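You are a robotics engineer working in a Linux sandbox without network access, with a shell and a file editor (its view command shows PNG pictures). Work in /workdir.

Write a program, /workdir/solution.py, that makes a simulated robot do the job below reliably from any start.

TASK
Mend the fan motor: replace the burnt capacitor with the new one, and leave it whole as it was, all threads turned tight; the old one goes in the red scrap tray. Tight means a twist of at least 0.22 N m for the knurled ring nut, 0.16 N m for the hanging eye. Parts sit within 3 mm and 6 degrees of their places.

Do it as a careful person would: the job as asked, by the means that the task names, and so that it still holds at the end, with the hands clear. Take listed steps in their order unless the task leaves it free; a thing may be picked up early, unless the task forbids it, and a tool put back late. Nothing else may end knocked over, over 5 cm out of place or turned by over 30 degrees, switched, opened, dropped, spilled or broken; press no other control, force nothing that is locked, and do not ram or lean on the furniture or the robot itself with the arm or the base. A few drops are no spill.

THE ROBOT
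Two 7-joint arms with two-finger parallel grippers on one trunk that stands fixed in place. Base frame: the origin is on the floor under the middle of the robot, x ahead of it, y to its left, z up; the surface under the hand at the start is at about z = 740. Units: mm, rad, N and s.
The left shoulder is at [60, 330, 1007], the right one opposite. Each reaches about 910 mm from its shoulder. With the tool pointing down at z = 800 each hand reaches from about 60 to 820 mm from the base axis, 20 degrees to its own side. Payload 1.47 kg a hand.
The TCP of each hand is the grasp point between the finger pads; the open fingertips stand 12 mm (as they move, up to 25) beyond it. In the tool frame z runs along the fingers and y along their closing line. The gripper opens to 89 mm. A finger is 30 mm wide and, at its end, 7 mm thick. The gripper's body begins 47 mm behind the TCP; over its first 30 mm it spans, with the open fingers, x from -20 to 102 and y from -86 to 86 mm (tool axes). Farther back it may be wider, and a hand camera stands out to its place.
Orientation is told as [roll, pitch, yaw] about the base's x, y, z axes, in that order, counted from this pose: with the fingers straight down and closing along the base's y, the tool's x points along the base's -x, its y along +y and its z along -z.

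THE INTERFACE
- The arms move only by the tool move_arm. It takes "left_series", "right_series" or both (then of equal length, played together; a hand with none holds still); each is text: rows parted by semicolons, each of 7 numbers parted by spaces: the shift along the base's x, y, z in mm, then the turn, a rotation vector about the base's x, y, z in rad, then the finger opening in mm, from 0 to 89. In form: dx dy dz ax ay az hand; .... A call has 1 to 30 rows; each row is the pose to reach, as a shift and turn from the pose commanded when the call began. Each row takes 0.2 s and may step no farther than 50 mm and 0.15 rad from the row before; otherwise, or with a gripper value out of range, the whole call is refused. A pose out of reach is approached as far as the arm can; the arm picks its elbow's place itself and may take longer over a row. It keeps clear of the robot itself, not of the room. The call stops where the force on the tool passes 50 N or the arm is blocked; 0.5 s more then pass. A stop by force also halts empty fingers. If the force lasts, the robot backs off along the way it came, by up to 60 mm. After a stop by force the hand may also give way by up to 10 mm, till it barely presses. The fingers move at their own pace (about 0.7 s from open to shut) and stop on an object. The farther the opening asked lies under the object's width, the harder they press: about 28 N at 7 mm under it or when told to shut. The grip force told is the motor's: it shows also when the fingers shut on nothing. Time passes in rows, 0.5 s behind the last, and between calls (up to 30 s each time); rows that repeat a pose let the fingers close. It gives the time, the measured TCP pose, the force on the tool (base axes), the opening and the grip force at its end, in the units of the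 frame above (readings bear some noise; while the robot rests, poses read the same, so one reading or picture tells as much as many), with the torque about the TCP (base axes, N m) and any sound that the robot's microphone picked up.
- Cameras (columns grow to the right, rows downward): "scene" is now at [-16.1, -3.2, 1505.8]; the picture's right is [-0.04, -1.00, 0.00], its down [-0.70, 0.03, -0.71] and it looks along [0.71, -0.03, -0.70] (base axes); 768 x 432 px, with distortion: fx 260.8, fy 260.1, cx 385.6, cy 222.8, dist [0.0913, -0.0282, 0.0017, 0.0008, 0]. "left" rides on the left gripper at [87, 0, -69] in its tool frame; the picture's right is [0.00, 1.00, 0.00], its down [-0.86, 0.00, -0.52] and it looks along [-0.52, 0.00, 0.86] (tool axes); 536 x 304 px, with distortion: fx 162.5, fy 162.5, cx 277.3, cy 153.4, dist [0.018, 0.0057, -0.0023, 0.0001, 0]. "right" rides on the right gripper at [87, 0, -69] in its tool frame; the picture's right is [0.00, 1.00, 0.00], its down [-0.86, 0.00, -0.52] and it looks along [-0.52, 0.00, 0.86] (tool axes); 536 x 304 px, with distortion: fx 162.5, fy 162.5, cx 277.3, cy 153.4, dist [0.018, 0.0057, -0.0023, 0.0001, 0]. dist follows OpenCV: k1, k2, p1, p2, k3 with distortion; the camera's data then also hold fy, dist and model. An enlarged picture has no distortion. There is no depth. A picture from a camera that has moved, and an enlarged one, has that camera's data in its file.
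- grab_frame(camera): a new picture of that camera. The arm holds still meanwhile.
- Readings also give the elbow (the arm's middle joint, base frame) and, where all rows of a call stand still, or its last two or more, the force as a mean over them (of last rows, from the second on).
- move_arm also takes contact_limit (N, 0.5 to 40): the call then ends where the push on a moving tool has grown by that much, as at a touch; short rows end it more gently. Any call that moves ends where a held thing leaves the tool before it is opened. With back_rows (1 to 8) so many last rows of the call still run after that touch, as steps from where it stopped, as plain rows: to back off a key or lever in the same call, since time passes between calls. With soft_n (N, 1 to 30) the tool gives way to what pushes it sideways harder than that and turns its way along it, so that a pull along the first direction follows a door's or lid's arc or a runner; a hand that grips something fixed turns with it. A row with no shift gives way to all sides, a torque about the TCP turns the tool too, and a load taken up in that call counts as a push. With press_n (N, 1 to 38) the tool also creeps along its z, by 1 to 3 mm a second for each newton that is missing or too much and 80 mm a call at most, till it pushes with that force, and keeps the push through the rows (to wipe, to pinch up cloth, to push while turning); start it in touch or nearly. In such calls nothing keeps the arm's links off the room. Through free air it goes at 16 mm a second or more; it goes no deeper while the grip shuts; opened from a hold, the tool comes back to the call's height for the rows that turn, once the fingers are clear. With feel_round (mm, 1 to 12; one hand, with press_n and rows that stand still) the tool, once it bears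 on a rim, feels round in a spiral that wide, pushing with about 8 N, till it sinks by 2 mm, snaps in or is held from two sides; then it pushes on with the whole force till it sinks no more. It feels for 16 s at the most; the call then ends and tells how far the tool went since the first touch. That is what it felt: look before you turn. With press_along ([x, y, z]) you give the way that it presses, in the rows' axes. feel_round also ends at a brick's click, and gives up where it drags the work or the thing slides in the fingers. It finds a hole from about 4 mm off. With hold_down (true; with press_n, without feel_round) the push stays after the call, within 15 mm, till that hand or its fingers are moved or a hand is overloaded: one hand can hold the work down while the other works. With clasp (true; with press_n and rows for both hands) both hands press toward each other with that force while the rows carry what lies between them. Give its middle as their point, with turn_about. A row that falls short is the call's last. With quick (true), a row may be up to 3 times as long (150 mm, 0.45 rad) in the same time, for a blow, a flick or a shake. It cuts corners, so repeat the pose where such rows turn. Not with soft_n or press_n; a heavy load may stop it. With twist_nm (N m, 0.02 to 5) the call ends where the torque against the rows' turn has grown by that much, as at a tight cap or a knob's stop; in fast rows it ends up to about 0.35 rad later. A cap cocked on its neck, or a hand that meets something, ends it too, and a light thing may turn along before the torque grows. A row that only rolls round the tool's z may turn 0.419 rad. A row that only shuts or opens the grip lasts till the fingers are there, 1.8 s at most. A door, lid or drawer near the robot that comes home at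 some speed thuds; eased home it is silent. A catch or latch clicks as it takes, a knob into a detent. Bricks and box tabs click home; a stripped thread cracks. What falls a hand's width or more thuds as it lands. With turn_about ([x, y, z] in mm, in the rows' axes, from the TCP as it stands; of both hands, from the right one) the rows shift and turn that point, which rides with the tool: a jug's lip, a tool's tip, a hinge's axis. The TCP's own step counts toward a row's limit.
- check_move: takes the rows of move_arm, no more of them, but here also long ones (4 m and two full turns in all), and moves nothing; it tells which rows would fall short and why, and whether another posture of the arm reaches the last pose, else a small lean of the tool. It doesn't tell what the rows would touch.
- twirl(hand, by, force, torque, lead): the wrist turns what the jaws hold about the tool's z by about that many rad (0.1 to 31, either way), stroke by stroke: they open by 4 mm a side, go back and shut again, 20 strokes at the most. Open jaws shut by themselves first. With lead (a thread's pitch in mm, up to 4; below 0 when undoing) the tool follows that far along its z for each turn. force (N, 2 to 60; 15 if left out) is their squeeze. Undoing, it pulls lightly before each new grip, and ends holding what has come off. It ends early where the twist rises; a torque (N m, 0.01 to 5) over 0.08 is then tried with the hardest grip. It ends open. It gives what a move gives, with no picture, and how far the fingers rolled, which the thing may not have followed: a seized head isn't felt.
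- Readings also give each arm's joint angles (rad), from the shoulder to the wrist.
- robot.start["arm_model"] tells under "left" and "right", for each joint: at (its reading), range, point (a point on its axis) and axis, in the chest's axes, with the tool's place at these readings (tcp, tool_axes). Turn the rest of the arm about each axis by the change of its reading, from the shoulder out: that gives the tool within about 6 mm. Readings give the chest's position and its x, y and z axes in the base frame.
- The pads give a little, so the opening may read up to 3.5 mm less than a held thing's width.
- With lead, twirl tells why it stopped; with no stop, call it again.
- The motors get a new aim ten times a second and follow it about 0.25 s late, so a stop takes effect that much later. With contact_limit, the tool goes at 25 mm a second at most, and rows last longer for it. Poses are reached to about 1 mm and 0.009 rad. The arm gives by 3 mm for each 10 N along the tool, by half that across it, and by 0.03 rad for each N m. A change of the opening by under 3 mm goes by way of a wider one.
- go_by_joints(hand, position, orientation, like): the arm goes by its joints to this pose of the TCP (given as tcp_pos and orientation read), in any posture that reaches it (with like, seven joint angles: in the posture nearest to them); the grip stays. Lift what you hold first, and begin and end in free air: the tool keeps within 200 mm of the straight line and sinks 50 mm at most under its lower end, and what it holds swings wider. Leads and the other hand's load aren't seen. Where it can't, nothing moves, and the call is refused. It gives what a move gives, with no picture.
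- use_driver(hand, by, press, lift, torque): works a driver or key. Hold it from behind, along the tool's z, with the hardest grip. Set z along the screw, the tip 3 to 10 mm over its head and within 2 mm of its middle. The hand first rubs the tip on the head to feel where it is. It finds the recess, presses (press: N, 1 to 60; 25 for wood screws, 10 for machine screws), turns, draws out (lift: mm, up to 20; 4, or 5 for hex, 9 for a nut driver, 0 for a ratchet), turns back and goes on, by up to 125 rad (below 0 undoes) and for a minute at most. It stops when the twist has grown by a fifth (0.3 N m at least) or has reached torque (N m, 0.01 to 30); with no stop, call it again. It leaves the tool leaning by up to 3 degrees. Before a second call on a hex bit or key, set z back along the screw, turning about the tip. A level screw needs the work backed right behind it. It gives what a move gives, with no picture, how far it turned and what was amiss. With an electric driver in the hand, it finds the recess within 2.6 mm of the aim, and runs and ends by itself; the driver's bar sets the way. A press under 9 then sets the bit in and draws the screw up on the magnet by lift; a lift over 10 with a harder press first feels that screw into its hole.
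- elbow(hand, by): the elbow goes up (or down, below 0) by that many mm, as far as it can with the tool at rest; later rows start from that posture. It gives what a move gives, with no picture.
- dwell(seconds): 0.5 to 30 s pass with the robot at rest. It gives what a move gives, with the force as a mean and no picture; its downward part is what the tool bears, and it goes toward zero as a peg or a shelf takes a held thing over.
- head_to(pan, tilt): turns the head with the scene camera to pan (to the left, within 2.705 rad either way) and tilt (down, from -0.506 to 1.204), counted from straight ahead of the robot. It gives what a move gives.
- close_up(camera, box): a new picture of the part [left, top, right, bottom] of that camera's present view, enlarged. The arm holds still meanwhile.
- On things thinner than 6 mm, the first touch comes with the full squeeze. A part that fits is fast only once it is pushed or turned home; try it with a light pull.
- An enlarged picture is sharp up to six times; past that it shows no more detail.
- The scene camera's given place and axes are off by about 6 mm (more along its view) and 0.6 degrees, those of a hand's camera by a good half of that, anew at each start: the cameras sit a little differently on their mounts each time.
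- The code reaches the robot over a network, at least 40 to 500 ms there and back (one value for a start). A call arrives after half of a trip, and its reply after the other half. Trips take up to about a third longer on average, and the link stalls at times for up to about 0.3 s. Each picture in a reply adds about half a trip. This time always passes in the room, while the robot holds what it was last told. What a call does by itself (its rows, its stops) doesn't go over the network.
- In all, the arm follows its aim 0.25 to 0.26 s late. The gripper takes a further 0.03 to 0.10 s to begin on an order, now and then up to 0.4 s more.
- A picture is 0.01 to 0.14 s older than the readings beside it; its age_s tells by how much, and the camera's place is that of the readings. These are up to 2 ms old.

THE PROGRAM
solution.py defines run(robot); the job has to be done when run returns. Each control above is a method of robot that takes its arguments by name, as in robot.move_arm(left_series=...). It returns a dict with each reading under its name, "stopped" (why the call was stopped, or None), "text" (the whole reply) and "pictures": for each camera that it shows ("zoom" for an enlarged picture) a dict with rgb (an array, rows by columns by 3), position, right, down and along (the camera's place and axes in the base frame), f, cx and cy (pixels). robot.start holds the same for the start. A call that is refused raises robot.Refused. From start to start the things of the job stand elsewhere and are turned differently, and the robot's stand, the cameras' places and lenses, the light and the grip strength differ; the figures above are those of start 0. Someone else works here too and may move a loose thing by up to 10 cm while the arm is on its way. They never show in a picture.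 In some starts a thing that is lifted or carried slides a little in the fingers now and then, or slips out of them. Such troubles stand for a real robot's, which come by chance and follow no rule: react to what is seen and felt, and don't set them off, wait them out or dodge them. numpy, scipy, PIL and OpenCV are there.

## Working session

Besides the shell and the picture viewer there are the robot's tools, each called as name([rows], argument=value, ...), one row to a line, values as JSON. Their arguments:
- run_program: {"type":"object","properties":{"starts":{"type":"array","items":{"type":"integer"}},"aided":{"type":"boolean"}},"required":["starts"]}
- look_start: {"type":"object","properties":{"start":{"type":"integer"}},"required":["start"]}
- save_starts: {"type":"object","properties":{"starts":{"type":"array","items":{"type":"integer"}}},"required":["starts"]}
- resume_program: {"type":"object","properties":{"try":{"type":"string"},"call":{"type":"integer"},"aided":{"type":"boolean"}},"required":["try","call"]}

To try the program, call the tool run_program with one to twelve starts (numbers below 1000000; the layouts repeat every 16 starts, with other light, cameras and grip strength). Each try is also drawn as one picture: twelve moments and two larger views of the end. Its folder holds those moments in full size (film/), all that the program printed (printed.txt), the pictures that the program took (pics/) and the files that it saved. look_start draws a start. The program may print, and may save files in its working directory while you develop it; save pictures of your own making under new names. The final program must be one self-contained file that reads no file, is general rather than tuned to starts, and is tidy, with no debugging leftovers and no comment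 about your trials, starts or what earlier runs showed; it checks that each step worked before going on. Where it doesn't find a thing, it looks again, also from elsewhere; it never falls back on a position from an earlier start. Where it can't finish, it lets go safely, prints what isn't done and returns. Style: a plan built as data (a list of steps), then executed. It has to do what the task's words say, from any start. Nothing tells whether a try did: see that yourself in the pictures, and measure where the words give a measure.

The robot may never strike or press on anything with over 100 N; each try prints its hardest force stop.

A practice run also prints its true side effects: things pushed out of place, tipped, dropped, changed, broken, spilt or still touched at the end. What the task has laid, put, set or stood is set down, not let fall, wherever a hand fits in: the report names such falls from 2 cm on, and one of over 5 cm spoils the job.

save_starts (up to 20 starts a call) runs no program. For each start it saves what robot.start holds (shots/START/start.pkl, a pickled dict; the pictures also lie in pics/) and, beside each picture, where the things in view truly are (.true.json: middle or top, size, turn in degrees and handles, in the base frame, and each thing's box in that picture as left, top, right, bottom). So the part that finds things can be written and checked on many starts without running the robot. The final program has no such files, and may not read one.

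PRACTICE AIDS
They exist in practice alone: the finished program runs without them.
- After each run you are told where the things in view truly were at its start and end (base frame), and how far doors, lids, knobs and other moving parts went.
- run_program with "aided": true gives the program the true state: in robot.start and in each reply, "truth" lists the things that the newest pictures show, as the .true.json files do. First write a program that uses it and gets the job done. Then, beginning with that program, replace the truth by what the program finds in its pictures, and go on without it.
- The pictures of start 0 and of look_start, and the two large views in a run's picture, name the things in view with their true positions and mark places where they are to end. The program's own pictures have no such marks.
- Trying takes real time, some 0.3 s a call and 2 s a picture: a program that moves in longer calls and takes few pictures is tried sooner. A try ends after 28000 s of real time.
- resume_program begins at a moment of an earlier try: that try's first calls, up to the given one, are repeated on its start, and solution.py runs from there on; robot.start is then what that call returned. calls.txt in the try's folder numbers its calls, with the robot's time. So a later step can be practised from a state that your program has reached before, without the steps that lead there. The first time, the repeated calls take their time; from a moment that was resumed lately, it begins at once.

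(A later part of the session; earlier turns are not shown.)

```bash
cd /workdir && cat src/60_handler.py
```

```text
# ---------------------------------------------------------------- picking up and setting down

@dataclass(frozen=True, eq=False)
class Grasp:
    hand: Hand
    tool: Pose            # in the part's frame
    width: float
    opening: float
    tipping: float = 0.0  # the turn about the closing line before the part is set down

    def fits(self, pose, terrain):
        tool = pose @ self.tool
        return self.hand.reaches(tool) and overlap(terrain, tool.carry(hand_points(self.width, self.opening))) < -0.5


def plain_grasps(hand, part, pose):
    """The grasps with which an upright part goes on to the motor, the deeper ones first."""
    yaws = sorted(np.arange(0, 2 * math.pi - 0.01, part.period), key=lambda yaw: abs(hand.roll_for(pose.spun(yaw))))
    opening = part.opening if hand.side == "left" else min(part.width + 36, 89)
    return [Grasp(hand, tool_pose((part.grip + less) * UP, yaw), part.width, opening)
            for less in ((0, 5) if part.seat[0] else (0,)) for yaw in yaws]


def level_pinches(part, pose):
    """The pinches of a resting part that have a fairly level closing line: the lower finger's aim, the yaw, the width."""
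    for (height, line, width), side in itertools.product(part.pinches, (1, -1)):
        x, y, z = side * pose.axes @ line
        if abs(z) < 0.3:
            yield height * UP - abs(z) * width / 2 * pose.axes[2], math.atan2(-x, y), width


def pinch_grasp(hand, part, pose, pinch, lean, tipping=0.0, deepest=6, skew=0.0):
    """The grasp whose pads cover a pinch best, with the fingertips clear of the table before and after the tipping."""
    point, yaw, width = pinch
    axes = pose.axes.T @ tool_pose(point, yaw + skew, lean).axes
    aside, depth = (values.ravel() for values in np.mgrid[-12:13, -3:deepest + 1])
    cover = np.minimum(depth, 15 - np.abs(aside)) - 0.01 * np.abs(aside)
    for up, corner in itertools.product((pose.axes[2], turn(-tipping * axes[:, 1]) @ pose.axes[2]), (-15, 15)):
        heights = (point + np.outer(corner - aside, axes[:, 0]) + np.outer(depth, axes[:, 2])) @ up
        cover[heights < (part.points @ up).min() + 1.3] = -math.inf
    best = np.argmax(cover)
    tool = Pose(point - axes @ [aside[best], 0, fingertip(width) - depth[best]], axes)
    return Grasp(hand, tool, width, min(width + (22 if hand.side == "left" else 36) + 30 * abs(skew), 89), tipping)


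def tipping_grasps(hand, part, pose):
    """The grasps by which a toppled part can be turned upright, or else on to its side."""
    grasps = []
    for pinch in sorted(level_pinches(part, pose), key=lambda pinch: round(abs(pose.axes[:, 2] @ rot_z(pinch[1]) @ Y), 1)):
        x, y, z = pose.axes[:, 2] @ rot_z(pinch[1])
        angle = math.atan2(-x, z) % (2 * math.pi)
        if abs(y) < 0.3 and 0.1 < angle < 3.6:
            tipping = min(angle, 1.7) if angle < 2.7 else math.pi / 2
            grasps.append(pinch_grasp(hand, part, pose, pinch, -min(tipping, 0.6), tipping))
    return grasps


def any_grasps(hands, part, pose):
    """The grasps by which a part can be taken to a better place. A flat part turns to suit fingers that close askew."""
    floor = (part.points @ pose.axes[2]).min()
    choices = itertools.product((0.0, 0.2, -0.2, 0.4, -0.4, 0.6, -0.6), (0.0, 0.3, -0.3, 0.55, -0.55), (6, 1), hands)
    for lean, skew, deepest, hand in sorted(choices, key=lambda choice: abs(choice[0]) + abs(choice[1])):
        for pinch in level_pinches(part, pose):
            if (pinch[2] < 20 or not skew) and (pinch[0] @ pose.axes[2] > floor + 4 or not lean):
                yield (grasp := pinch_grasp(hand, part, pose, pinch, lean, deepest=deepest, skew=skew))
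                if hand.side == "left" and not skew:
                    yield replace(grasp, opening=grasp.width + 9)


class Handler(Finder):
    """Picks parts up and sets them down."""

    def close_on(self, hand, part, width):
        opening = hand.grip
        hand.set_grip(0.0)
        if not width - 4.5 < hand.opening < width + 2.5:
            self.bench.lose(part)
            hand.set_grip(opening)
            raise Trouble(f"the fingers missed the {part.name}")
        hold = hand.pose.inverse() @ self.bench.poses.pop(part)
        hand.load, hand.load_width, hand.hold = part, width, hold.shifted(-hold.carry(part.middle) * Y)
        hand.snapped = False

    def let_go(self, hand, pose, opening):
        part, hand.load = hand.load, None
        self.bench.poses[part] = pose
        hand.set_grip(opening)

    def pick(self, part, grasp):
        hand, pose = grasp.hand, self.bench.poses[part]
        hand.grip = grasp.opening
        self.come_down(hand, pose @ grasp.tool, part)
        self.close_on(hand, part, grasp.width)
        hand.shift(22 * UP, step=8)

    def set_down(self, hand, pose):
        """Lowers the held part till it rests, and lets it go."""
        part, tool = hand.load, pose @ hand.hold.inverse()
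        self.travel(hand, tool.shifted(25 * UP))
        if not hand.lower(hand.pos[2] - tool.pos[2] + 12):
            raise Trouble(f"the {part.name} found nothing to rest on")
        error = hand.pos - tool.pos
        self.let_go(hand, pose.shifted(error * [1, 1, 0]), hand.load_width + 12)
        hand.shift(45 * UP, step=15)
        if abs(error[2]) > 5:
            self.confirm(part, hand)

    def useful_grasps(self, part, pose, taker):
        """The grasps that bring a part into the taker's hand as it is needed, or nearer to that."""
        if pose.stands:
            return plain_grasps(taker, part, pose)
        if part is OLD:
            return [pinch_grasp(taker, part, pose, pinch, 0.0) for pinch in level_pinches(part, pose)]
        return tipping_grasps(taker, part, pose)

    def choose_grasp(self, part, taker, hands):
        """A grasp for one of the hands, or None; and whether it is the one that the taker needs."""
        pose = self.bench.poses[part]
        useful = self.useful_grasps(part, pose, taker) if taker in hands else []
        for grasps, margins in ((useful, (12, 4)), (any_grasps(hands, part, pose), (12, 4, 0))):
            for terrain, grasp in itertools.product((self.bench.terrain(margin, [part]) for margin in margins), grasps):
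                if grasp.fits(pose, terrain):
                    return grasp, grasps is useful and not grasp.tipping
        return None, False

    def spot_for(self, hand, taker, tipping):
        """A pose on the table for the held part, from which the taker can go on."""
        part, terrain = hand.load, self.bench.terrain(15)
        axes = turn(tipping * hand.pose.axes[:, 1]) @ hand.pose.axes @ hand.hold.axes
        if axes[2, 2] > 0.99:
            axes = rot_z(Pose(hand.pos, axes).yaw)
        placing = Grasp(hand, hand.hold.inverse(), hand.load_width, hand.load_width + 12)
        least_roll = 1.0 if tipping > 0.8 else 0.0
        for room, grasps in ((50, self.useful_grasps(part, Pose(hand.pos, axes), taker)), (20, [])):
            spots = [spot for spot in self.bench.spots(part.radius + room)
                     if all(280 < level_distance(spot, arm.shoulder) < 630 for arm in (hand, taker))]
            for spot, swing in itertools.product(sorted(spots, key=lambda spot: level_distance(spot, hand.pos)), SWINGS):
                pose = part.resting(rot_z(swing) @ axes, spot)
                if least_roll <= abs(hand.roll_for(pose @ placing.tool)) < 2.3 and placing.fits(pose.shifted(5 * UP), terrain):
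                    if not grasps or any(abs(taker.roll_for(pose @ g.tool)) < 2.2 and g.fits(pose, terrain) for g in grasps):
                        return pose
        raise Trouble(f"there is no room for the {part.name}")

    def park(self, hand, taker, tipping=0.0):
        self.set_down(hand, self.spot_for(hand, taker, tipping))

    def drag(self, part):
        """Draws a part that the fingers cannot get round to a free place, with the fingertips pressed on it."""
        bench, pose = self.bench, self.bench.poses[part]
        top = np.array([*pose.carry(part.pinches[0][0] * UP)[:2], pose.carry(part.points)[:, 2].max()])
        spots = [bench.poses[TRAY].pos] if bench.in_tray(part) else bench.spots(part.radius + 30)
        way = (min(spots, key=lambda spot: level_distance(spot, top)) - top) * [1, 1, 0]
        bench.lose(part)
        terrain, lengthwise = bench.terrain(4), math.atan2(-pose.axes[0, 2], pose.axes[1, 2])
        yaws = sorted(lengthwise + np.array(SWINGS), key=lambda yaw: abs(math.sin(yaw - lengthwise)))
        for ahead, lean, yaw, hand in itertools.product((0, 8), (0.0, 0.3, -0.3), yaws, self.hands):
            tool = tool_pose(top + ahead * unit(way), yaw, lean) @ upright(-fingertip(0) * UP)
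            if all(Grasp(hand, tool, 0, 0).fits(upright(shift), terrain) for shift in (-5 * UP, way)):
                hand.grip = 0.0
                self.travel(hand, tool.shifted(20 * UP))
                hand.lower(20 + top[2] - bench.level)
                hand.stay(6, press_n=6, press_along=[0, 0, -1])
                hand.shift(way, step=4, press_n=6, press_along=[0, 0, -1], soft_n=12)
                bench.lost[part] += (hand.pos - tool.pos) * [1, 1, 0]
                hand.shift(40 * UP, step=15)
                return self.search(part)
        raise Trouble(f"the fingers cannot get at the {part.name}")

    def fetch(self, part, taker):
        """Gets a part into the taker's hand; if need be it is first turned upright or taken to a better place."""
        hands = sorted(self.hands, key=lambda hand: hand is not taker)
        for _ in range(8):
            grasp, _ = self.choose_grasp(part, taker, hands)
            if not grasp:
                self.drag(part)
                continue
            self.confirm(part, grasp.hand, (self.bench.poses[part] @ grasp.tool).yaw)
            grasp, needed = self.choose_grasp(part, taker, hands)
            if grasp and self.working in (self.left, grasp.hand):
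                self.pick(part, grasp)
                if needed:
                    return
                self.park(grasp.hand, taker, grasp.tipping)
        raise Trouble(f"the fingers cannot get at the {part.name}")

    def free_hands(self):
        """Sets down what the hands hold; what is fast on the motor is let go there."""
        for hand in self.hands:
            if part := hand.load:
                if hand.comes_up():
                    self.park(hand, hand)
                else:
                    self.let_go(hand, hand.pose @ hand.hold, hand.load_width + 16)
                    self.bench.lose(part)
```

```bash
cd /workdir && cat src/70_job.py src/80_plan.py
```

```text
# ---------------------------------------------------------------- the work on the motor

LOOSEN, TIGHTEN = 1, -1


class Job(Handler):
    """The left hand does the work on the motor; the right one helps with what is out of its reach."""

    def way_out(self, part):
        inward = unit((self.left.shoulder - self.bench.motor.pos) * [1, 1, 0])
        return [aside * inward + up * UP for aside, up in part.way_out]

    def grip_on_seat(self, part, direction=LOOSEN):
        """Grips a part on the motor, with room for the wrist to roll in a direction."""
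        hand, pose = self.left, self.bench.poses[part]
        tools = [tool_pose(pose.pos + part.grip * UP, pose.yaw + yaw) for yaw in np.arange(0, 2 * math.pi - 0.01, part.period)]
        if part.seat[0]:
            tool = min(tools, key=lambda tool: abs(wrap(tool.yaw - self.bench.motor.yaw)))
        else:
            tool = min((tool for tool in tools if direction * hand.roll_for(tool) > -2.2), key=lambda tool: direction * hand.roll_for(tool))
        hand.grip = part.opening
        self.come_down(hand, tool, part)
        self.close_on(hand, part, part.width)

    def let_go_on_seat(self, part, height=0.0):
        foot = self.bench.seat(part).pos + height * UP
        self.let_go(self.left, upright(foot, (self.left.pose @ self.left.hold).yaw), part.opening)

    def regrip(self, part, height, direction):
        """Opens, rolls back as far as the wrist allows and grips the threaded part again."""
        hand = self.left
        self.let_go_on_seat(part, height)
        back = -direction * part.period * math.floor((direction * hand.wrist_roll + ROLL_LIMIT + 0.1) / part.period)
        tool = tool_pose(self.bench.poses[part].pos + part.grip * UP, hand.pose.yaw + back)
        hand.roll(back)
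        hand.settle(tool, tries=2)
        self.close_on(hand, part, part.width)

    # ------------------------------------------------------------ taking apart

    def unscrew(self, part, height):
        hand = self.left
        for _ in range(16):
            angle = ROLL_LIMIT - hand.wrist_roll
            rise = part.pitch * angle / (2 * math.pi)
            hand.roll(angle, rise, soft_n=2)
            height += rise
            if hand.comes_up():
                return
            self.regrip(part, height, LOOSEN)
        raise Trouble(f"the {part.name} does not come off its thread")

    def lift_out(self, part):
        hand = self.left
        seated = self.bench.seat(part).pos - hand.pose.axes @ hand.hold.pos
        for offset in self.way_out(part):
            if seated[2] + offset[2] > hand.pos[2] and not hand.go(Pose(seated + offset, hand.pose.axes), step=10):
                hand.stay(4)
                raise Trouble(f"the {part.name} does not come off")

    def take_off(self, part):
        height = self.bench.poses[part].pos[2] - self.bench.seat(part).pos[2]
        self.grip_on_seat(part)
        if part.pitch:
            self.unscrew(part, height)
        else:
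            self.left.shift(9 * UP, step=1.5)
        self.lift_out(part)

    def put_aside(self, part):
        """Takes a part off the motor and stands it on the table."""
        bench = self.bench
        self.search(part)
        if bench.on_seat(part):
            self.take_off(part)
        elif bench.poses[part].carry(part.points)[:, 2].min() > bench.level + 5:
            self.fetch(part, self.left)
        else:
            return
        self.park(self.left, self.left)

    def tray_place(self, hand, hold, axes):
        """A pose in the tray for the burnt capacitor, held in a way, or None; and how far the hand has to lean for it."""
        tray, terrain = self.bench.poses[TRAY], self.bench.terrain(8, [OLD])
        placing = Grasp(hand, hold.inverse(), OLD.width, OLD.width + 12)
        inward = unit((hand.shoulder - tray.pos) * [1, 1, 0])
        square = tray.yaw - Pose(tray.pos, axes @ hold.axes.T).yaw
        for lean, nearer, quarter in itertools.product((0.0, 0.2, 0.4), (0, 12), (0, 2, 1, 3)):
            turned_axes = turn(lean * np.cross(UP, inward)) @ rot_z(square + quarter * math.pi / 2) @ axes
            pose = OLD.resting(turned_axes, tray.pos + TRAY_FLOOR * UP + nearer * inward)
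            if placing.fits(pose.shifted(2 * UP), terrain) and abs(hand.roll_for(pose @ placing.tool)) < 2.6:
                return pose, lean
        return None, math.inf

    def scrap(self):
        """Lays the burnt capacitor in the tray and looks that it is there."""
        bench = self.bench
        self.search(TRAY)
        self.search(OLD)
        if not bench.in_tray(OLD):
            hand = min(self.hands, key=lambda hand: self.tray_place(hand, tool_pose(OLD.grip * UP, 0).inverse(), np.eye(3))[1])
            if bench.on_seat(OLD):
                self.take_off(OLD)
                if hand is not self.left:
                    self.park(self.left, hand)
            if not hand.load:
                self.fetch(OLD, hand)
            self.confirm(TRAY, hand)
            pose, _ = self.tray_place(hand, hand.hold, hand.pose.axes @ hand.hold.axes)
            if not pose:
                raise Trouble("the scrap tray is out of reach")
            self.set_down(hand, pose)
        self.confirm(TRAY, self.working)
        self.confirm(OLD, self.working)
        if not bench.in_tray(OLD):
            bench.lose(TRAY)
            raise Trouble("the burnt capacitor is not in the tray")

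    # ------------------------------------------------------------ putting together

    def bring_over(self, part):
        """Brings the held part over its seat; gives the tool's pose for the part seated."""
        hand, seat = self.left, self.bench.seat(part)
        spins = sorted(np.arange(0, 2 * math.pi - 0.01, part.period), key=lambda spin: abs(wrap(spin)))
        goals = [seat.spun(spin) @ hand.hold.inverse() for spin in spins]
        if part.pitch:
            goal = max((goal for goal in goals if hand.roll_for(goal) < 2.1), key=hand.roll_for)
        elif part.seat[0]:
            goal = min(goals, key=lambda goal: abs(wrap(goal.yaw - seat.yaw)))
        else:
            goal = next(goal for goal in goals if -3.0 < hand.roll_for(goal) < 2.5)
        first, *others = [goal.shifted(offset) for offset in self.way_out(part)[::-1]]
        self.travel(hand, first)
        for tool in others:
            hand.go(tool, step=6, contact_limit=5)
        return goal

    def sink_in(self, part, goal):
        """Lowers the held part on to its seat, or to the start of its thread; tells whether it got there."""
        hand, end = self.left, goal.pos[2] + part.thread

        def is_down():
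            return hand.snapped or hand.pos[2] < end + 3.5
        hand.settle(goal.shifted(self.way_out(part)[0]), within=0.8)
        if not hand.lower(hand.pos[2] - end - 12):
            hand.settle(goal.shifted((part.thread + 12) * UP), within=0.4)
            hand.lower(16)
        for _ in range(4):
            height = hand.pos[2]
            hand.stay(10, press_n=part.push, soft_n=3)
            if is_down():
                return True
            if hand.pos[2] > height - 3:
                break
        hand.stay(3, press_n=max(part.push, 8), feel_round=5)
        return is_down() or "held from two sides" in (hand.stopped or "")

    def offer(self, part):
        goal = self.bring_over(part)
        if self.left.stopped or not self.sink_in(part, goal):
            self.lift_out(part)
            raise Trouble(f"the {part.name} does not go into its place")

    def push_home(self, part):
        """Lets go and presses on the part; tells whether it is home."""
        if self.left.load:
            self.let_go_on_seat(part)
        return abs(self.touch_top(part, 15, part.push)) < 2.5 and (self.left.snapped or part is CANOPY)

    def run_down(self, part):
        """Turns a part down its thread till the twist rises; tells whether it then stands on its seat."""
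        hand = self.left
        for _ in range(3):
            if not hand.load:
                self.grip_on_seat(part, TIGHTEN)
            for _ in range(12):
                hand.roll(-ROLL_LIMIT - hand.wrist_roll, step=0.3, press_n=4, soft_n=2, twist_nm=0.1)
                if hand.stopped:
                    break
                self.regrip(part, 1.5, TIGHTEN)
            caught = bool(hand.stopped)
            self.let_go_on_seat(part, 1.0)
            if not caught:
                break
            if abs(self.touch_top(part, 22, 4.0)) < 2.5:
                return True
        return False

    def tighten(self, part):
        """Turns a part on in small steps till the twist has twice been well over what is asked, or once far over it."""
        hand, twists = self.left, [0.0, 0.0]
        self.grip_on_seat(part, TIGHTEN)
        for _ in range(24):
            hand.roll(-0.05, rest=3)
            twists = sorted([*twists, hand.twist])[-2:]
            if twists[0] > part.tight + 0.08 or twists[1] > part.tight + 0.2:
                break
        self.let_go_on_seat(part)
        hand.shift(25 * UP, step=10)
        if np.mean(twists) < part.tight + 0.04:
            raise Trouble(f"the {part.name} is not tight")

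    def mount(self, part):
        """Puts a part in its place on the motor and makes it fast."""
        self.search(part)
        if not self.bench.on_seat(part):
            self.fetch(part, self.left)
            self.offer(part)
        if not (self.run_down(part) if part.pitch else self.push_home(part)):
            self.bench.lose(part)
            self.put_aside(part)
            if part is NUT:  # it looks the same from both ends, but takes the thread from one only
                self.bench.poses[part] = self.bench.poses[part] @ part.half_turn(Y)
            raise Trouble(f"the {part.name} did not go home")
        if part.pitch:
            self.tighten(part)


# ---------------------------------------------------------------- the plan

PLAN = [
    ("chart the table", Job.survey),
    ("measure the motor", Job.measure_motor),
    ("note how the hanging eye stands", Job.note_eye),
    ("find the new capacitor", Job.search, NEW),
    ("find the scrap tray", Job.search, TRAY),
    ("unscrew the hanging eye", Job.put_aside, EYE),
    ("unscrew the ring nut", Job.put_aside, NUT),
    ("lift off the canopy", Job.put_aside, CANOPY),
    ("find the socket", Job.see_socket),
    ("pull off the clip", Job.put_aside, CLIP),
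    ("lay the burnt capacitor in the scrap tray", Job.scrap),
    ("plug in the new capacitor", Job.mount, NEW),
    ("push on the clip", Job.mount, CLIP),
    ("put on the canopy", Job.mount, CANOPY),
    ("screw on the ring nut and tighten it", Job.mount, NUT),
    ("screw on the hanging eye and tighten it", Job.mount, EYE),
    ("take the hands clear", Job.rest),
]
ATTEMPTS = 7


def carry_out(job, action, *arguments):
    """Tries a step, each time from the state that the last trouble left; tells whether it is done."""
    for _ in range(ATTEMPTS):
        try:
            job.free_hands()
            action(job, *arguments)
            return True
        except Exception as trouble:  # whatever it is, the hands have to get the chance to let go safely
            print(f"Trouble: {trouble}.")
            if isinstance(trouble, Dropped):
                job.bench.lose(trouble.part, trouble.pose)
    return False


def run(robot):
    job = Job(robot)
    for index, (_, action, *arguments) in enumerate(PLAN):
        if not carry_out(job, action, *arguments):
            carry_out(job, Job.rest)
            print("Not done: " + "; ".join(name for name, *_ in PLAN[index:-1]) + ".")
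            return
    print("The fan motor is mended.")
```

```bash
cd /workdir && cat src/30_sight.py; cat dev/watch.py dev/inject.py dev/log.py dev/resume.py dev/r_a.py; cat build.sh
```

```text
# ---------------------------------------------------------------- seeing

def ramp(value, low, high):
    return np.clip((value - low) / (high - low), 0.0, 1.0)


def band(value, low, high, soft):
    return np.minimum(ramp(value, low - soft, low + soft), ramp(value, high + soft, high - soft))


def square(reach):
    return np.ones((2 * round(reach) + 1,) * 2)


# Each tint as a membership of 0..1, from log(R/G), log(B/G) and log(brightness), all relative to the table's grey.
TINTS = {
    "grey": lambda r, b, v: band(r, -0.14, 0.10, 0.02) * band(b, -0.12, 0.10, 0.02) * ramp(v, -1.0, -0.8),
    "cream": lambda r, b, v: band(r - b, 0.085, 0.45, 0.03) * ramp(v, -0.5, -0.3),
    "wood": lambda r, b, v: band(r, 0.22, 0.55, 0.04) * band(b, -0.7, -0.2, 0.04),
    "blue": lambda r, b, v: ramp(b - r, 0.2, 0.5),
    "red": lambda r, b, v: ramp(r, 0.5, 0.8) * ramp(b, -0.45, -0.25),
    "orange": lambda r, b, v: ramp(r + 0.25 * ramp(v, 0.1, 0.4), 0.42, 0.62) * band(-b / np.maximum(r, 0.01), 0.3, 1.9, 0.08),
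    "brass": lambda r, b, v: band(r, -0.15, 0.42, 0.06) * ramp(b, -0.45, -0.8),
    "burnt": lambda r, b, v: band(r, 0.06, 0.62 + 0.25 * ramp(v, -0.4, -0.8), 0.05) * ramp(r - b, 0.15, 0.3) * ramp(v, 0.6, -0.4) ** 0.5,
    "warm": lambda r, b, v: ramp(r - b, 0.0, 0.07),
    "steel": lambda r, b, v: band(r - b, -0.2, 0.45, 0.1),
    "white": lambda r, b, v: ramp(v, 0.35, 0.55),
    "black": lambda r, b, v: band(r - b, -0.25, 0.25, 0.05) * ramp(v, -0.6, -0.8),
}


def meet_level(camera, rays, z):
    """Where rays, in a camera's axes, come down to a height."""
    rays = rays @ camera.axes.T
    return camera.pos + rays * (z - camera.pos[2]) / np.minimum(rays[..., 2:], -1e-3)


class View:
    """A picture without distortion and the camera that took it."""

    def __init__(self, picture, pose, grey):
        self.rgb = picture["rgb"].astype(np.float32)
        self.f, self.centre = picture["f"], np.array([picture["cx"], picture["cy"]])
        self.pose, self.pos, self.grey = pose, pose.pos, grey

    def shrunk(self, factor):
        rgb = cv2.resize(self.rgb, None, fx=factor, fy=factor, interpolation=cv2.INTER_AREA)
        cx, cy = (self.centre + 0.5) * factor - 0.5
        return View(dict(rgb=rgb, f=self.f * factor, cx=cx, cy=cy), self.pose, self.grey)

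    def project(self, points):
        local = (np.asarray(points, float) - self.pos) @ self.pose.axes
        return local[..., :2] / np.maximum(local[..., 2:], 1.0) * self.f + self.centre

    def rays(self, pixels):
        flat = (np.asarray(pixels, float) - self.centre) / self.f
        return np.concatenate([flat, np.ones_like(flat[..., :1])], -1)

    def on_level(self, pixels, z):
        return meet_level(self.pose, self.rays(pixels), z)

    @cached_property
    def smooth(self):
        return cv2.GaussianBlur(self.rgb, (0, 0), 0.9)

    @cached_property
    def slopes(self):
        """The steepness of the colours, and its direction as the cosine and sine of the doubled angle."""
        logs = np.log(self.smooth + 25)
        dx, dy = cv2.Sobel(logs, -1, 1, 0) / 8, cv2.Sobel(logs, -1, 0, 1) / 8
        power = (dx * dx + dy * dy).mean(2) + 1e-12
        return np.sqrt(power), (dx * dx - dy * dy).mean(2) / power, 2 * (dx * dy).mean(2) / power

    def tint(self, name, scale=1.0):
        """How much each pixel has a tint. Steel is told from the table by its sheen, which needs the pixels per mm."""
        red, green, blue = np.moveaxis(np.log((self.smooth + 4) / (self.grey + 4)), -1, 0)
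        share = TINTS[name](red - green, blue - green, np.maximum(red, np.maximum(green, blue)))
        if name == "steel":
            sheen = cv2.morphologyEx(green, cv2.MORPH_GRADIENT, square(1.5 * scale))
            share = share * (0.3 + 0.5 * ramp(sheen, 0.08, 0.25))
        return share.astype(np.float32)

    def sample(self, image, points):
        """What the image shows at a grid of points."""
        pixels = self.project(points).astype(np.float32)
        return cv2.remap(image, pixels[..., 0], pixels[..., 1], cv2.INTER_LINEAR)


def pose_of(picture):
    return Pose(np.array(picture["position"]), np.column_stack([picture["right"], picture["down"], picture["along"]]))


class Camera:
    """Takes enlarged pictures of places in the room. A hand's camera has an error on its mount, which can be calibrated."""

    def __init__(self, robot, hand=None):
        self.robot, self.hand, self.name = robot, hand, hand.side if hand else "scene"
        self.whole = robot.start["pictures"][self.name]
        self.size = np.array(self.whole["rgb"].shape[1::-1])
        self.reading = pose_of(self.whole)
        self.mount = hand.pose.inverse() @ self.reading if hand else None
        self.error = upright([0, 0, 0])
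        self.grey = np.full(3, 128.0, np.float32)

    def look(self, points=None):
        """A picture that takes in the points, or all that the camera sees."""
        low, high = np.zeros(2), self.size
        if points is not None:
            pixels = View(self.whole, self.hand.pose @ self.mount if self.hand else self.reading, self.grey).project(points)
            low, high = pixels.min(0), pixels.max(0)
        span = self.size * np.clip(((high - low) / self.size).max(), 1 / 6, 1)
        corner = np.clip((low + high - span) / 2, 0, self.size - span)
        box = [int(round(v)) for v in (*corner, *(corner + span))]
        picture = self.robot.close_up(camera=self.name, box=box)["pictures"]["zoom"]
        self.reading = pose_of(picture)
        if self.hand:
            self.reading = Pose(self.hand.pos + self.reading.axes @ (self.mount.pos @ self.mount.axes), self.reading.axes)
        return View(picture, self.reading @ self.error, self.grey)

    def learn_grey(self, points, view=None):
        """Takes the table's colour from where a picture, or else the first one, shows these points of it."""
        view = view or View(self.whole, pose_of(self.whole), self.grey)
        pixels = np.round(view.project(points)).astype(int)
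        pixels = pixels[((pixels >= 0) & (pixels < view.rgb.shape[1::-1])).all(1)]
        colours = view.rgb[pixels[:, 1], pixels[:, 0]]
        colours = colours[(np.ptp(colours, axis=1) < 0.25 * colours.max(1)) & (colours.max(1) > 55)]
        if len(colours) > 30:
            self.grey = view.grey = np.median(colours, axis=0)


def find_vents(view, near, level):
    """The rays to the motor's vents that are in full sight and the middle of their circle, or None."""
    light = cv2.GaussianBlur(view.rgb.mean(2), (0, 0), 0.5)
    dark = 1 - light / (1 + cv2.morphologyEx(cv2.GaussianBlur(light, (0, 0), 1), cv2.MORPH_CLOSE, square(8)))
    darkest = cv2.dilate(dark, square(4))
    count, labels, stats, middles = cv2.connectedComponentsWithStats(np.uint8((dark > darkest / 2) & (darkest > 0.33)))
    lengths = np.zeros(count)
    for k in range(1, count):
        if 12 <= stats[k, cv2.CC_STAT_AREA] <= 400:
            spot = view.on_level(np.argwhere(labels == k)[:, ::-1], level)[:, :2]
            narrow, long = np.sqrt(12 * np.abs(np.linalg.eigvalsh(np.cov(spot.T))))
            lengths[k] = long if 4.8 < long < 8.2 and 1.8 < narrow < 3.8 else 0
    pixels, lengths = middles[lengths > 0], lengths[lengths > 0]
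    middles = near[:2] + np.array(list(itertools.product(range(-60, 61), repeat=2)))
    misses = np.abs(level_distance(view.on_level(pixels, level), middles[:, None]) - VENT_RADIUS)
    best = np.argmin(np.minimum(misses, 4).sum(1))
    vents = misses[best] < 3.5
    if vents.sum() < 7:
        return None
    return view.rays(pixels[vents & (lengths > 0.92 * np.median(lengths[vents]))]), middles[best]


def calibrate(camera, sightings, foot, doubt):
    """Fits the camera's error and the motor's pose to sightings (the camera's reading, the rays to vents).

    The doubt is that of the foot's height. The motor's yaw is told up to the vents' spacing.
    """
    def vents(x):
        error, jitters = Pose(x[3:6], turn(x[6:9])), x[9:].reshape(-1, 3)
        spots = np.vstack([meet_level(reading.shifted(jitter) @ error, rays, foot[2] + x[2] + HOUSING_HEIGHT)
                           for (reading, rays), jitter in zip(sightings, jitters)])
        spots = (spots - foot - x[:3]) @ [1, 1j, 0]
        return np.abs(spots), np.exp(1j * VENT_COUNT * np.angle(spots))

    def misses(x):
        radii, phases = vents(x)
        return np.r_[(radii - VENT_RADIUS) / 0.15, np.angle(phases / phases.sum()) / VENT_COUNT * VENT_RADIUS / 0.15, x / doubts]
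    doubts = np.array([30, 30, doubt] + [4] * 3 + [0.006] * 3 + [0.35] * 3 * len(sightings))
    fit = least_squares(misses, np.zeros(len(doubts)), loss="soft_l1", f_scale=2.0, x_scale=doubts)
    if np.median(np.abs(fit.fun)) > 2:
        raise Trouble("the views of the motor do not agree")
    camera.error = Pose(fit.x[3:6], turn(fit.x[6:9]))
    return upright(foot + fit.x[:3], np.angle(vents(fit.x)[1].sum()) / VENT_COUNT)

TRUE = {EYE: 'hanging eye', NUT: 'knurled ring nut', CANOPY: 'canopy', CLIP: 'retaining clip', OLD: 'burnt capacitor', NEW: 'new capacitor', TRAY: 'fan scrap tray'}
import time as _time, sys as _sys
def _f(a, n=1): return np.round(np.asarray(a, float), n).tolist()
def _wrap(cls, name, after=None, before=None):
    fn = getattr(cls, name)
    def call(self, *a, **k):
        if before: before(self, *a, **k)
        r = fn(self, *a, **k)
        if after: after(self, r, *a, **k)
        return r
    call.__name__ = name; setattr(cls, name, call)
def _looked(self, view, points=None):
    LOG.records[-1]['extra'] = dict(view=(view.pose.pos, view.pose.axes), grey=self.grey.copy())
_wrap(Camera, 'look', _looked)
def _truth(part, pose):
    t = next((t for t in (LOG.records[-1]['truth'] or []) if t['name'] == TRUE[part]), None)
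    if not t: return ''
    if part is TRAY: return f"ERR {_f(pose.pos + [0, 0, 4] - t['top'])} yaw {math.degrees(wrap(2 * (pose.yaw - math.radians(t['yaw'] + 90))) / 2):.0f}"
    dy = math.degrees(wrap((pose.yaw - math.radians(t['yaw'] + (180 if part is EYE else 90))) * 2 * math.pi / part.period) * part.period / 2 / math.pi)
    return f"ERR {_f(pose.carry(part.middle) - t['centre'])} yaw {dy:.0f} true tilt {t.get('tilt')} at {t['centre']}"
def _fitted(self, m, places, known):
    LOG.records[-1]['extra'].update(part=self.part.name, places=places, n=len(self.views), pose=(m.pose.pos, m.pose.axes))
    LOG.say('FIT', self.part.name, len(self.views), 'views', _f(m.pose.pos), 'tilt %.0f' % math.degrees(math.acos(np.clip(m.pose.axes[2, 2], -1, 1))), 'levels', _f([p[2] for p in places], 0),
            'score %.2f o %.2f f %.2f' % (m.score, m.outline, m.fill), 'GOOD' if self.convinces(m) else 'BAD', _truth(self.part, m.pose), 'cpu %.1f' % (_time.process_time() - self._t))
_wrap(Matcher, 'fit_resting', _fitted, lambda self, places, known: setattr(self, '_t', _time.process_time()))
_wrap(Mover, 'touch_top', lambda s, r, part, *a: LOG.say('TOP', part.name, '%.1f' % r, 'snapped', s.left.snapped))
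_wrap(Finder, 'see_eye', lambda s, r: LOG.say('EYE', _truth(EYE, s.bench.poses[EYE])))
_wrap(Finder, 'see_socket', lambda s, r: LOG.say('SOCKET', _truth(CLIP, s.bench.poses[CLIP])))
_wrap(Finder, 'measure_motor', lambda s, r: LOG.say('MOTOR', _f(s.bench.motor.pos, 2), _f(s.bench.motor.yaw, 3), _truth(CANOPY, s.bench.poses[CANOPY])))
_wrap(Bench, 'sightings', lambda s, r, view, part: (LOG.records[-1]['extra'].update(sight=part.name), LOG.say('SIGHT', part.name, _f(r, 0), _truth(part, upright([0, 0, 0]))[-30:])))
_wrap(Handler, 'pick', None, lambda s, part, g: LOG.say('PICK', part.name, g.hand.side, 'tool', _f(g.tool.pos), 'lean %.2f' % math.acos(-np.clip((s.bench.poses[part] @ g.tool).axes[2, 2], -1, 1)), 'width', g.width, 'tipping %.2f' % g.tipping))
_wrap(Handler, 'set_down', None, lambda s, hand, pose: LOG.say('SET', hand.load.name, _f(pose.pos), 'yaw %.2f' % pose.yaw))
_wrap(Job, 'offer', lambda s, r, part: LOG.say('OFFERED', part.name, _f((s.left.pose @ s.left.hold).pos - s.bench.seat(part).pos)))
_carry = carry_out
_print = print
def print(*a, **k):
    if k: return _print(*a, **k)
    _print(f'[{LOG._n}]', *a); LOG.say('PRINT', *a)
    e = _sys.exc_info()[1]
    if e and not isinstance(e, Trouble): LOG.say('CRASH', traceback.format_exc()); _print('CRASH')
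def carry_out(job, action, *arguments):
    LOG.tag = action.__name__ + ''.join(' ' + a.name for a in arguments); LOG.say('=====', LOG.tag)
    return _carry(job, getattr(Job, action.__name__), *arguments)

# dev only: lets carried parts fall now and then, to exercise the recoveries
import os as _os, re as _re
_seed = int(abs(sum(sum(v) for k, v in [(0, [0])])))
_state = dict(rng=None, count={})
_play = Hand.play
def _dropping_play(self, rows, **options):
    if _state['rng'] is None:
        _state['rng'] = np.random.default_rng(int(abs(sum(self.robot.start['left_tcp_pos']) * 10 + self.robot.start['pictures']['scene']['f'] * 100)))
    rng, part = _state['rng'], self.load
    length = np.linalg.norm(rows[-1][:2])
    if part and not options and length > 40 and _state['count'].get(part.name, 0) < 1 and rng.random() < DROP_RATE * min(length, 200) / 200 and part.name in DROP_PARTS:
        _state['count'][part.name] = _state['count'].get(part.name, 0) + 1
        k = rng.integers(len(rows))
        rows = rows[:k + 3]
        text = "; ".join(" ".join(f"{v:.4f}" for v in [*row, min(self.load_width + 24, 89) if i >= k else self.grip]) for i, row in enumerate(rows))
        LOG.say('INJECT', part.name, 'at', np.round((self.pose @ self.hold).pos + rows[k][:3]))
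        self.read(self.robot.move_arm(**{self.side + "_series": text}))
        return _play(self, [[0.0] * 6] * 3) if False else _dropped(self)
    return _play(self, rows, **options)
def _dropped(self):
    part, self.load = self.load, None
    raise Dropped(part, self.pose @ self.hold)
Hand.play = _dropping_play
DROP_RATE = 0.6
DROP_PARTS = ('hanging eye', 'ring nut', 'clip', 'burnt capacitor', 'new capacitor', 'canopy')

import pickle, traceback
class Logged:
    """Dev harness: logs every call to a file."""
    def __init__(self, robot):
        self._r = robot; self.start = robot.start; self.Refused = robot.Refused
        self._f = open('log.txt', 'w'); self._n = 0; self.truth = {}; self.records = []; self.last = robot.start
        self._note(robot.start)
    def _note(self, r):
        for t in r.get('truth', []) or []: self.truth[t['name']] = t
    def say(self, *a):
        print('   #', *a, file=self._f, flush=True)
    def __getattr__(self, name):
        fn = getattr(self._r, name)
        def call(**kw):
            self._n += 1
            try: r = fn(**kw)
            except Exception as e:
                print(self._n, name, 'REFUSED', e, file=self._f, flush=True); raise
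            s = 'right' if ('right_series' in kw or kw.get('hand') == 'right') else 'left'
            k2 = {k: v for k, v in kw.items() if not k.endswith('_series')}
            rows = kw.get(s + '_series', '').split(';')
            last = ' '.join(f'{float(v):.3g}' for v in rows[-1].split())
            if s + '_tcp_pos' in r:
                self.last = r
                print(f"{self._n} t={r['time']} {s[0]} {name if name != 'move_arm' else ''}[{len(rows)}: {last}]{k2 or ''} p={r[s+'_tcp_pos']} o={r[s+'_orientation']} F={r[s+'_wrist_force']} T={r[s+'_ft_torque']} op={r[s+'_opening']} j={np.round(r[s+'_joint angles'],2).tolist()} j7={r[s+'_joint angles'][6]:.2f}",
                      ('STOP ' + r['stopped'][:90].replace('(left hand): ', '').replace('stopped in ', '').replace('the force on the tool ', '')[:48]) if r['stopped'] else '',
                      [l[:160] for l in r['text'].split('\n') if not l.startswith(('left', 'right', 'chest', 'head', 'time', 'stop'))] or '', file=self._f, flush=True)
            else:
                print(self._n, name, last, k2, r['text'][:200] if name == 'check_move' else '', file=self._f, flush=True)
            if r.get('pictures'):
                self._note(r)
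                for key, p in r['pictures'].items():
                    self.records.append(dict(n=self._n, tag=getattr(self, 'tag', ''), camera=kw.get('camera'), pic={k: v for k, v in p.items()}, truth=r.get('truth'), extra=getattr(self, 'extra', None),
                        state={k: v for k, v in self.last.items() if k.startswith(('left', 'right', 'time'))}))
            return r
        return call
    tag = ''; extra = None
    def close(self):
        self._f.close()
        for rec in self.records:
            rec['pic']['png'] = cv2.imencode('.png', rec['pic'].pop('rgb'))[1]
        pickle.dump(self.records, open('records.pkl', 'wb'))

_run = run
def run(robot):
    global LOG
    LOG = Logged(robot)
    try:
        _run(LOG)
    except Exception:
        LOG.say(traceback.format_exc()); print(traceback.format_exc()[-300:])
    finally:
        LOG.close()

# dev only: rebuilds the job's state at a resumed moment of a logged try
import re as _re2, pickle as _pk
def _resumed_job(robot, run, poses):
    pictures = {}
    for c in ('scene', 'left', 'right'):
        pictures.update(robot.grab_frame(camera=c)['pictures'])
    robot.start = dict(robot.dwell(seconds=0.5), pictures=pictures)
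    job = Job(robot)
    recs = _pk.load(open(f'/workdir/runs/{run}/records.pkl', 'rb'))
    def pic(r): return dict(r['pic'], rgb=cv2.imdecode(r['pic']['png'], cv2.IMREAD_COLOR))
    r = recs[1]; job.head.grey = recs[-1]['extra']['grey']
    view = View(pic(r), pose_of(r['pic']), job.head.grey)
    job.head.learn_grey(job.bench.cells()[40:175:4, 90:290:4].reshape(-1, 3), view)
    job.bench.chart(view)
    for hand in job.hands:
        mine = [r for r in recs if r['camera'] == hand.side]
        if not mine: continue
        r, cam = mine[-1], job.cameras[hand]
        cam.grey = r['extra']['grey']; reading = pose_of(r['pic'])
        reading = Pose(np.array(r['state'][hand.side + '_tcp_pos']) + reading.axes @ (cam.mount.pos @ cam.mount.axes), reading.axes)
        cam.error = reading.inverse() @ Pose(*r['extra']['view'])
    m = _re2.search(r'MOTOR (\[[^\]]*\])', open(f'/workdir/runs/{run}/log.txt').read())
    job.bench.poses.clear(); job.bench.place_motor(upright(eval(m.group(1))), poses)
    job.working = min(job.hands, key=lambda hand: hand.pos[2])
    return job
def _steps(job, steps):
    for action, *arguments in steps:
        if not carry_out(job, action, *arguments): print('FAILED'); return
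def _topple(job, part):
    hand = job.left
    job.search(part)
    if job.bench.on_seat(part): job.take_off(part)
    else: job.fetch(part, hand)
    pose = job.spot_for(hand, hand, 0.0)
    tool = pose @ hand.hold.inverse()
    tool = Pose(tool.pos + 12 * UP, turn(0.9 * unit(tool.axes[:, 1] + 0.6 * tool.axes[:, 0])) @ tool.axes)
    job.travel(hand, tool)
    hand.load = None; hand.set_grip(80); hand.shift(60 * UP)
    job.bench.lose(part, hand.pose.shifted(-60 * UP) @ hand.hold)
    job.search(part)
Job.topple = _topple; _topple.__name__ = 'topple'
_spots = Bench.spots
_dirs = itertools.cycle([0, 2.4, 4.8, 1.2, 3.6])
def _drag(job, part):
    here = job.bench.poses[part].pos; d = rot_z(next(_dirs)) @ X
    Bench.spots = lambda s, room: [p for p in _spots(s, room) if (p - here) @ d > 45]
    try: job.drag(part)
    finally: Bench.spots = _spots
Job.dragged = _drag; _drag.__name__ = 'dragged'
def run(robot):
    job = Job(robot)
    _steps(job, [(Job.survey,), (Job.measure_motor,), (Job.note_eye,), (Job.search, NEW), (Job.search, TRAY), (Job.topple, EYE), *[(Job.dragged, EYE)] * 6, (Job.rest,)])
#!/bin/bash
# build.sh [dev files...]: concatenates the sources and the given dev files into solution.py
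cd /workdir; cat src/*.py "$@" > solution.py; python3 -m pyflakes solution.py 2>/dev/null | grep -v "LOG\|redefinition"; python3 -c "import ast;ast.parse(open('solution.py').read())"; wc -l solution.py
```

```bash
cd /workdir && ls runs | grep ^040; grep -n "PRINT\|INJECT\|PICK\|=====" runs/040_start14/log.txt | cut -c1-170 | head -60; cat dev/short.py | head -20
```

```text
040_start0
040_start11
040_start12
040_start14
040_start15
040_start17
040_start2
040_start23
040_start26
040_start4
040_start5
040_start6
1:   # ===== survey
9:   # ===== measure_motor
34:   # ===== note_eye
40:   # ===== search new capacitor
47:   # ===== search scrap tray
56:   # ===== put_aside hanging eye
110:   # INJECT hanging eye at [561. 199. 874.]
112:   # PRINT Trouble: the hanging eye slipped out of the fingers.
124:   # ===== put_aside ring nut
186:   # ===== put_aside canopy
207:   # ===== see_socket
213:   # ===== put_aside clip
224:   # INJECT clip at [534. 137. 819.]
226:   # PRINT Trouble: the clip slipped out of the fingers.
238:   # ===== scrap
249:   # INJECT burnt capacitor at [586. 190. 905.]
251:   # PRINT Trouble: the burnt capacitor slipped out of the fingers.
270:   # PICK burnt capacitor left tool [0.0, 0.0, 40.3] lean 0.00 width 18 tipping 0.00
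289:   # PICK burnt capacitor right tool [0.0, 0.0, 35.0] lean 0.00 width 38 tipping 0.00
313:   # ===== mount new capacitor
325:   # PICK new capacitor right tool [-9.1, 0.0, 37.5] lean 0.40 width 38 tipping 0.00
349:   # PICK new capacitor left tool [0.0, 0.0, 35.0] lean 0.00 width 38 tipping 0.00
355:   # INJECT new capacitor at [573.  56. 844.]
357:   # PRINT Trouble: the new capacitor slipped out of the fingers.
376:   # PICK new capacitor left tool [0.0, 0.0, 40.0] lean 0.00 width 38 tipping 0.00
403:   # ===== mount clip
411:   # PICK clip left tool [-18.5, 0.0, 20.0] lean 0.00 width 52 tipping 0.00
429:   # PICK clip left tool [-22.5, 0.0, 26.9] lean 0.60 width 52 tipping 1.57
450:   # PICK clip left tool [0.0, 0.0, 36.0] lean 0.00 width 52 tipping 0.00
472:   # ===== mount canopy
480:   # PICK canopy left tool [0.0, 0.0, 83.0] lean 0.00 width 39.5 tipping 0.00
487:   # PRINT Trouble: the canopy slipped out of the fingers.
499:   # PICK canopy left tool [0.0, 0.0, 83.0] lean 0.00 width 39.5 tipping 0.00
524:   # ===== mount ring nut
533:   # PICK ring nut left tool [0.0, 0.0, 25.7] lean 0.00 width 36 tipping 0.00
541:   # INJECT ring nut at [622.  99. 879.]
543:   # PRINT Trouble: the ring nut slipped out of the fingers.
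561:   # PRINT Trouble: the fingers cannot get at the ring nut.
572:   # PICK ring nut right tool [0.0, 0.0, 29.5] lean 0.00 width 36 tipping 0.00
595:   # PICK ring nut left tool [0.0, 0.0, 25.7] lean 0.00 width 36 tipping 0.00
599:   # PRINT Trouble: the fingers met something at the ring nut.
611:   # PICK ring nut left tool [0.0, 0.0, 25.7] lean 0.00 width 36 tipping 0.00
617:   # PRINT Trouble: the fingers missed the ring nut.
629:   # PICK ring nut left tool [0.0, 0.0, 25.7] lean 0.00 width 36 tipping 0.00
633:   # PRINT Trouble: the fingers met something at the ring nut.
645:   # PICK ring nut left tool [0.0, 0.0, 25.7] lean 0.00 width 36 tipping 0.00
649:   # PRINT Trouble: the fingers met something at the ring nut.
661:   # PICK ring nut left tool [0.0, 0.0, 25.7] lean 0.00 width 36 tipping 0.00
665:   # PRINT Trouble: the fingers met something at the ring nut.
666:   # ===== rest
670:   # PRINT Not done: screw on the ring nut and tighten it; screw on the hanging eye and tighten it.
import sys,re
# compact view of a log: short.py file from to
f=sys.argv[1]; a=int(sys.argv[2]) if len(sys.argv)>2 else 0; b=int(sys.argv[3]) if len(sys.argv)>3 else 10**9
n=0
for l in open(f):
    m=re.match(r'(\d+) ',l)
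    if m: n=int(m.group(1))
    if a<=n<=b:
        l=l.rstrip().replace(', ',',').replace("'",'').replace('contact_limit','cl').replace('changed by as much as was asked','cl')
        l=re.sub(r' o=\[([^,]*),([^,]*),([^\]]*)\]',lambda m:' yaw=%.2f'%float(m.group(3))+('' if abs(float(m.group(1)))+abs(float(m.group(2)))<0.02 else ' tilt=%s,%s'%(m.group(1),m.group(2))),l)
        l=re.sub(r' T=\[[^,]*,[^,]*,([^\]]*)\]',r' Tz=\1',l)
        l=re.sub(r'F=\[([^\]]*)\]',lambda m:'F='+','.join('%.0f'%float(v) for v in m.group(1).split(',')),l)
        print(l[:260])
```

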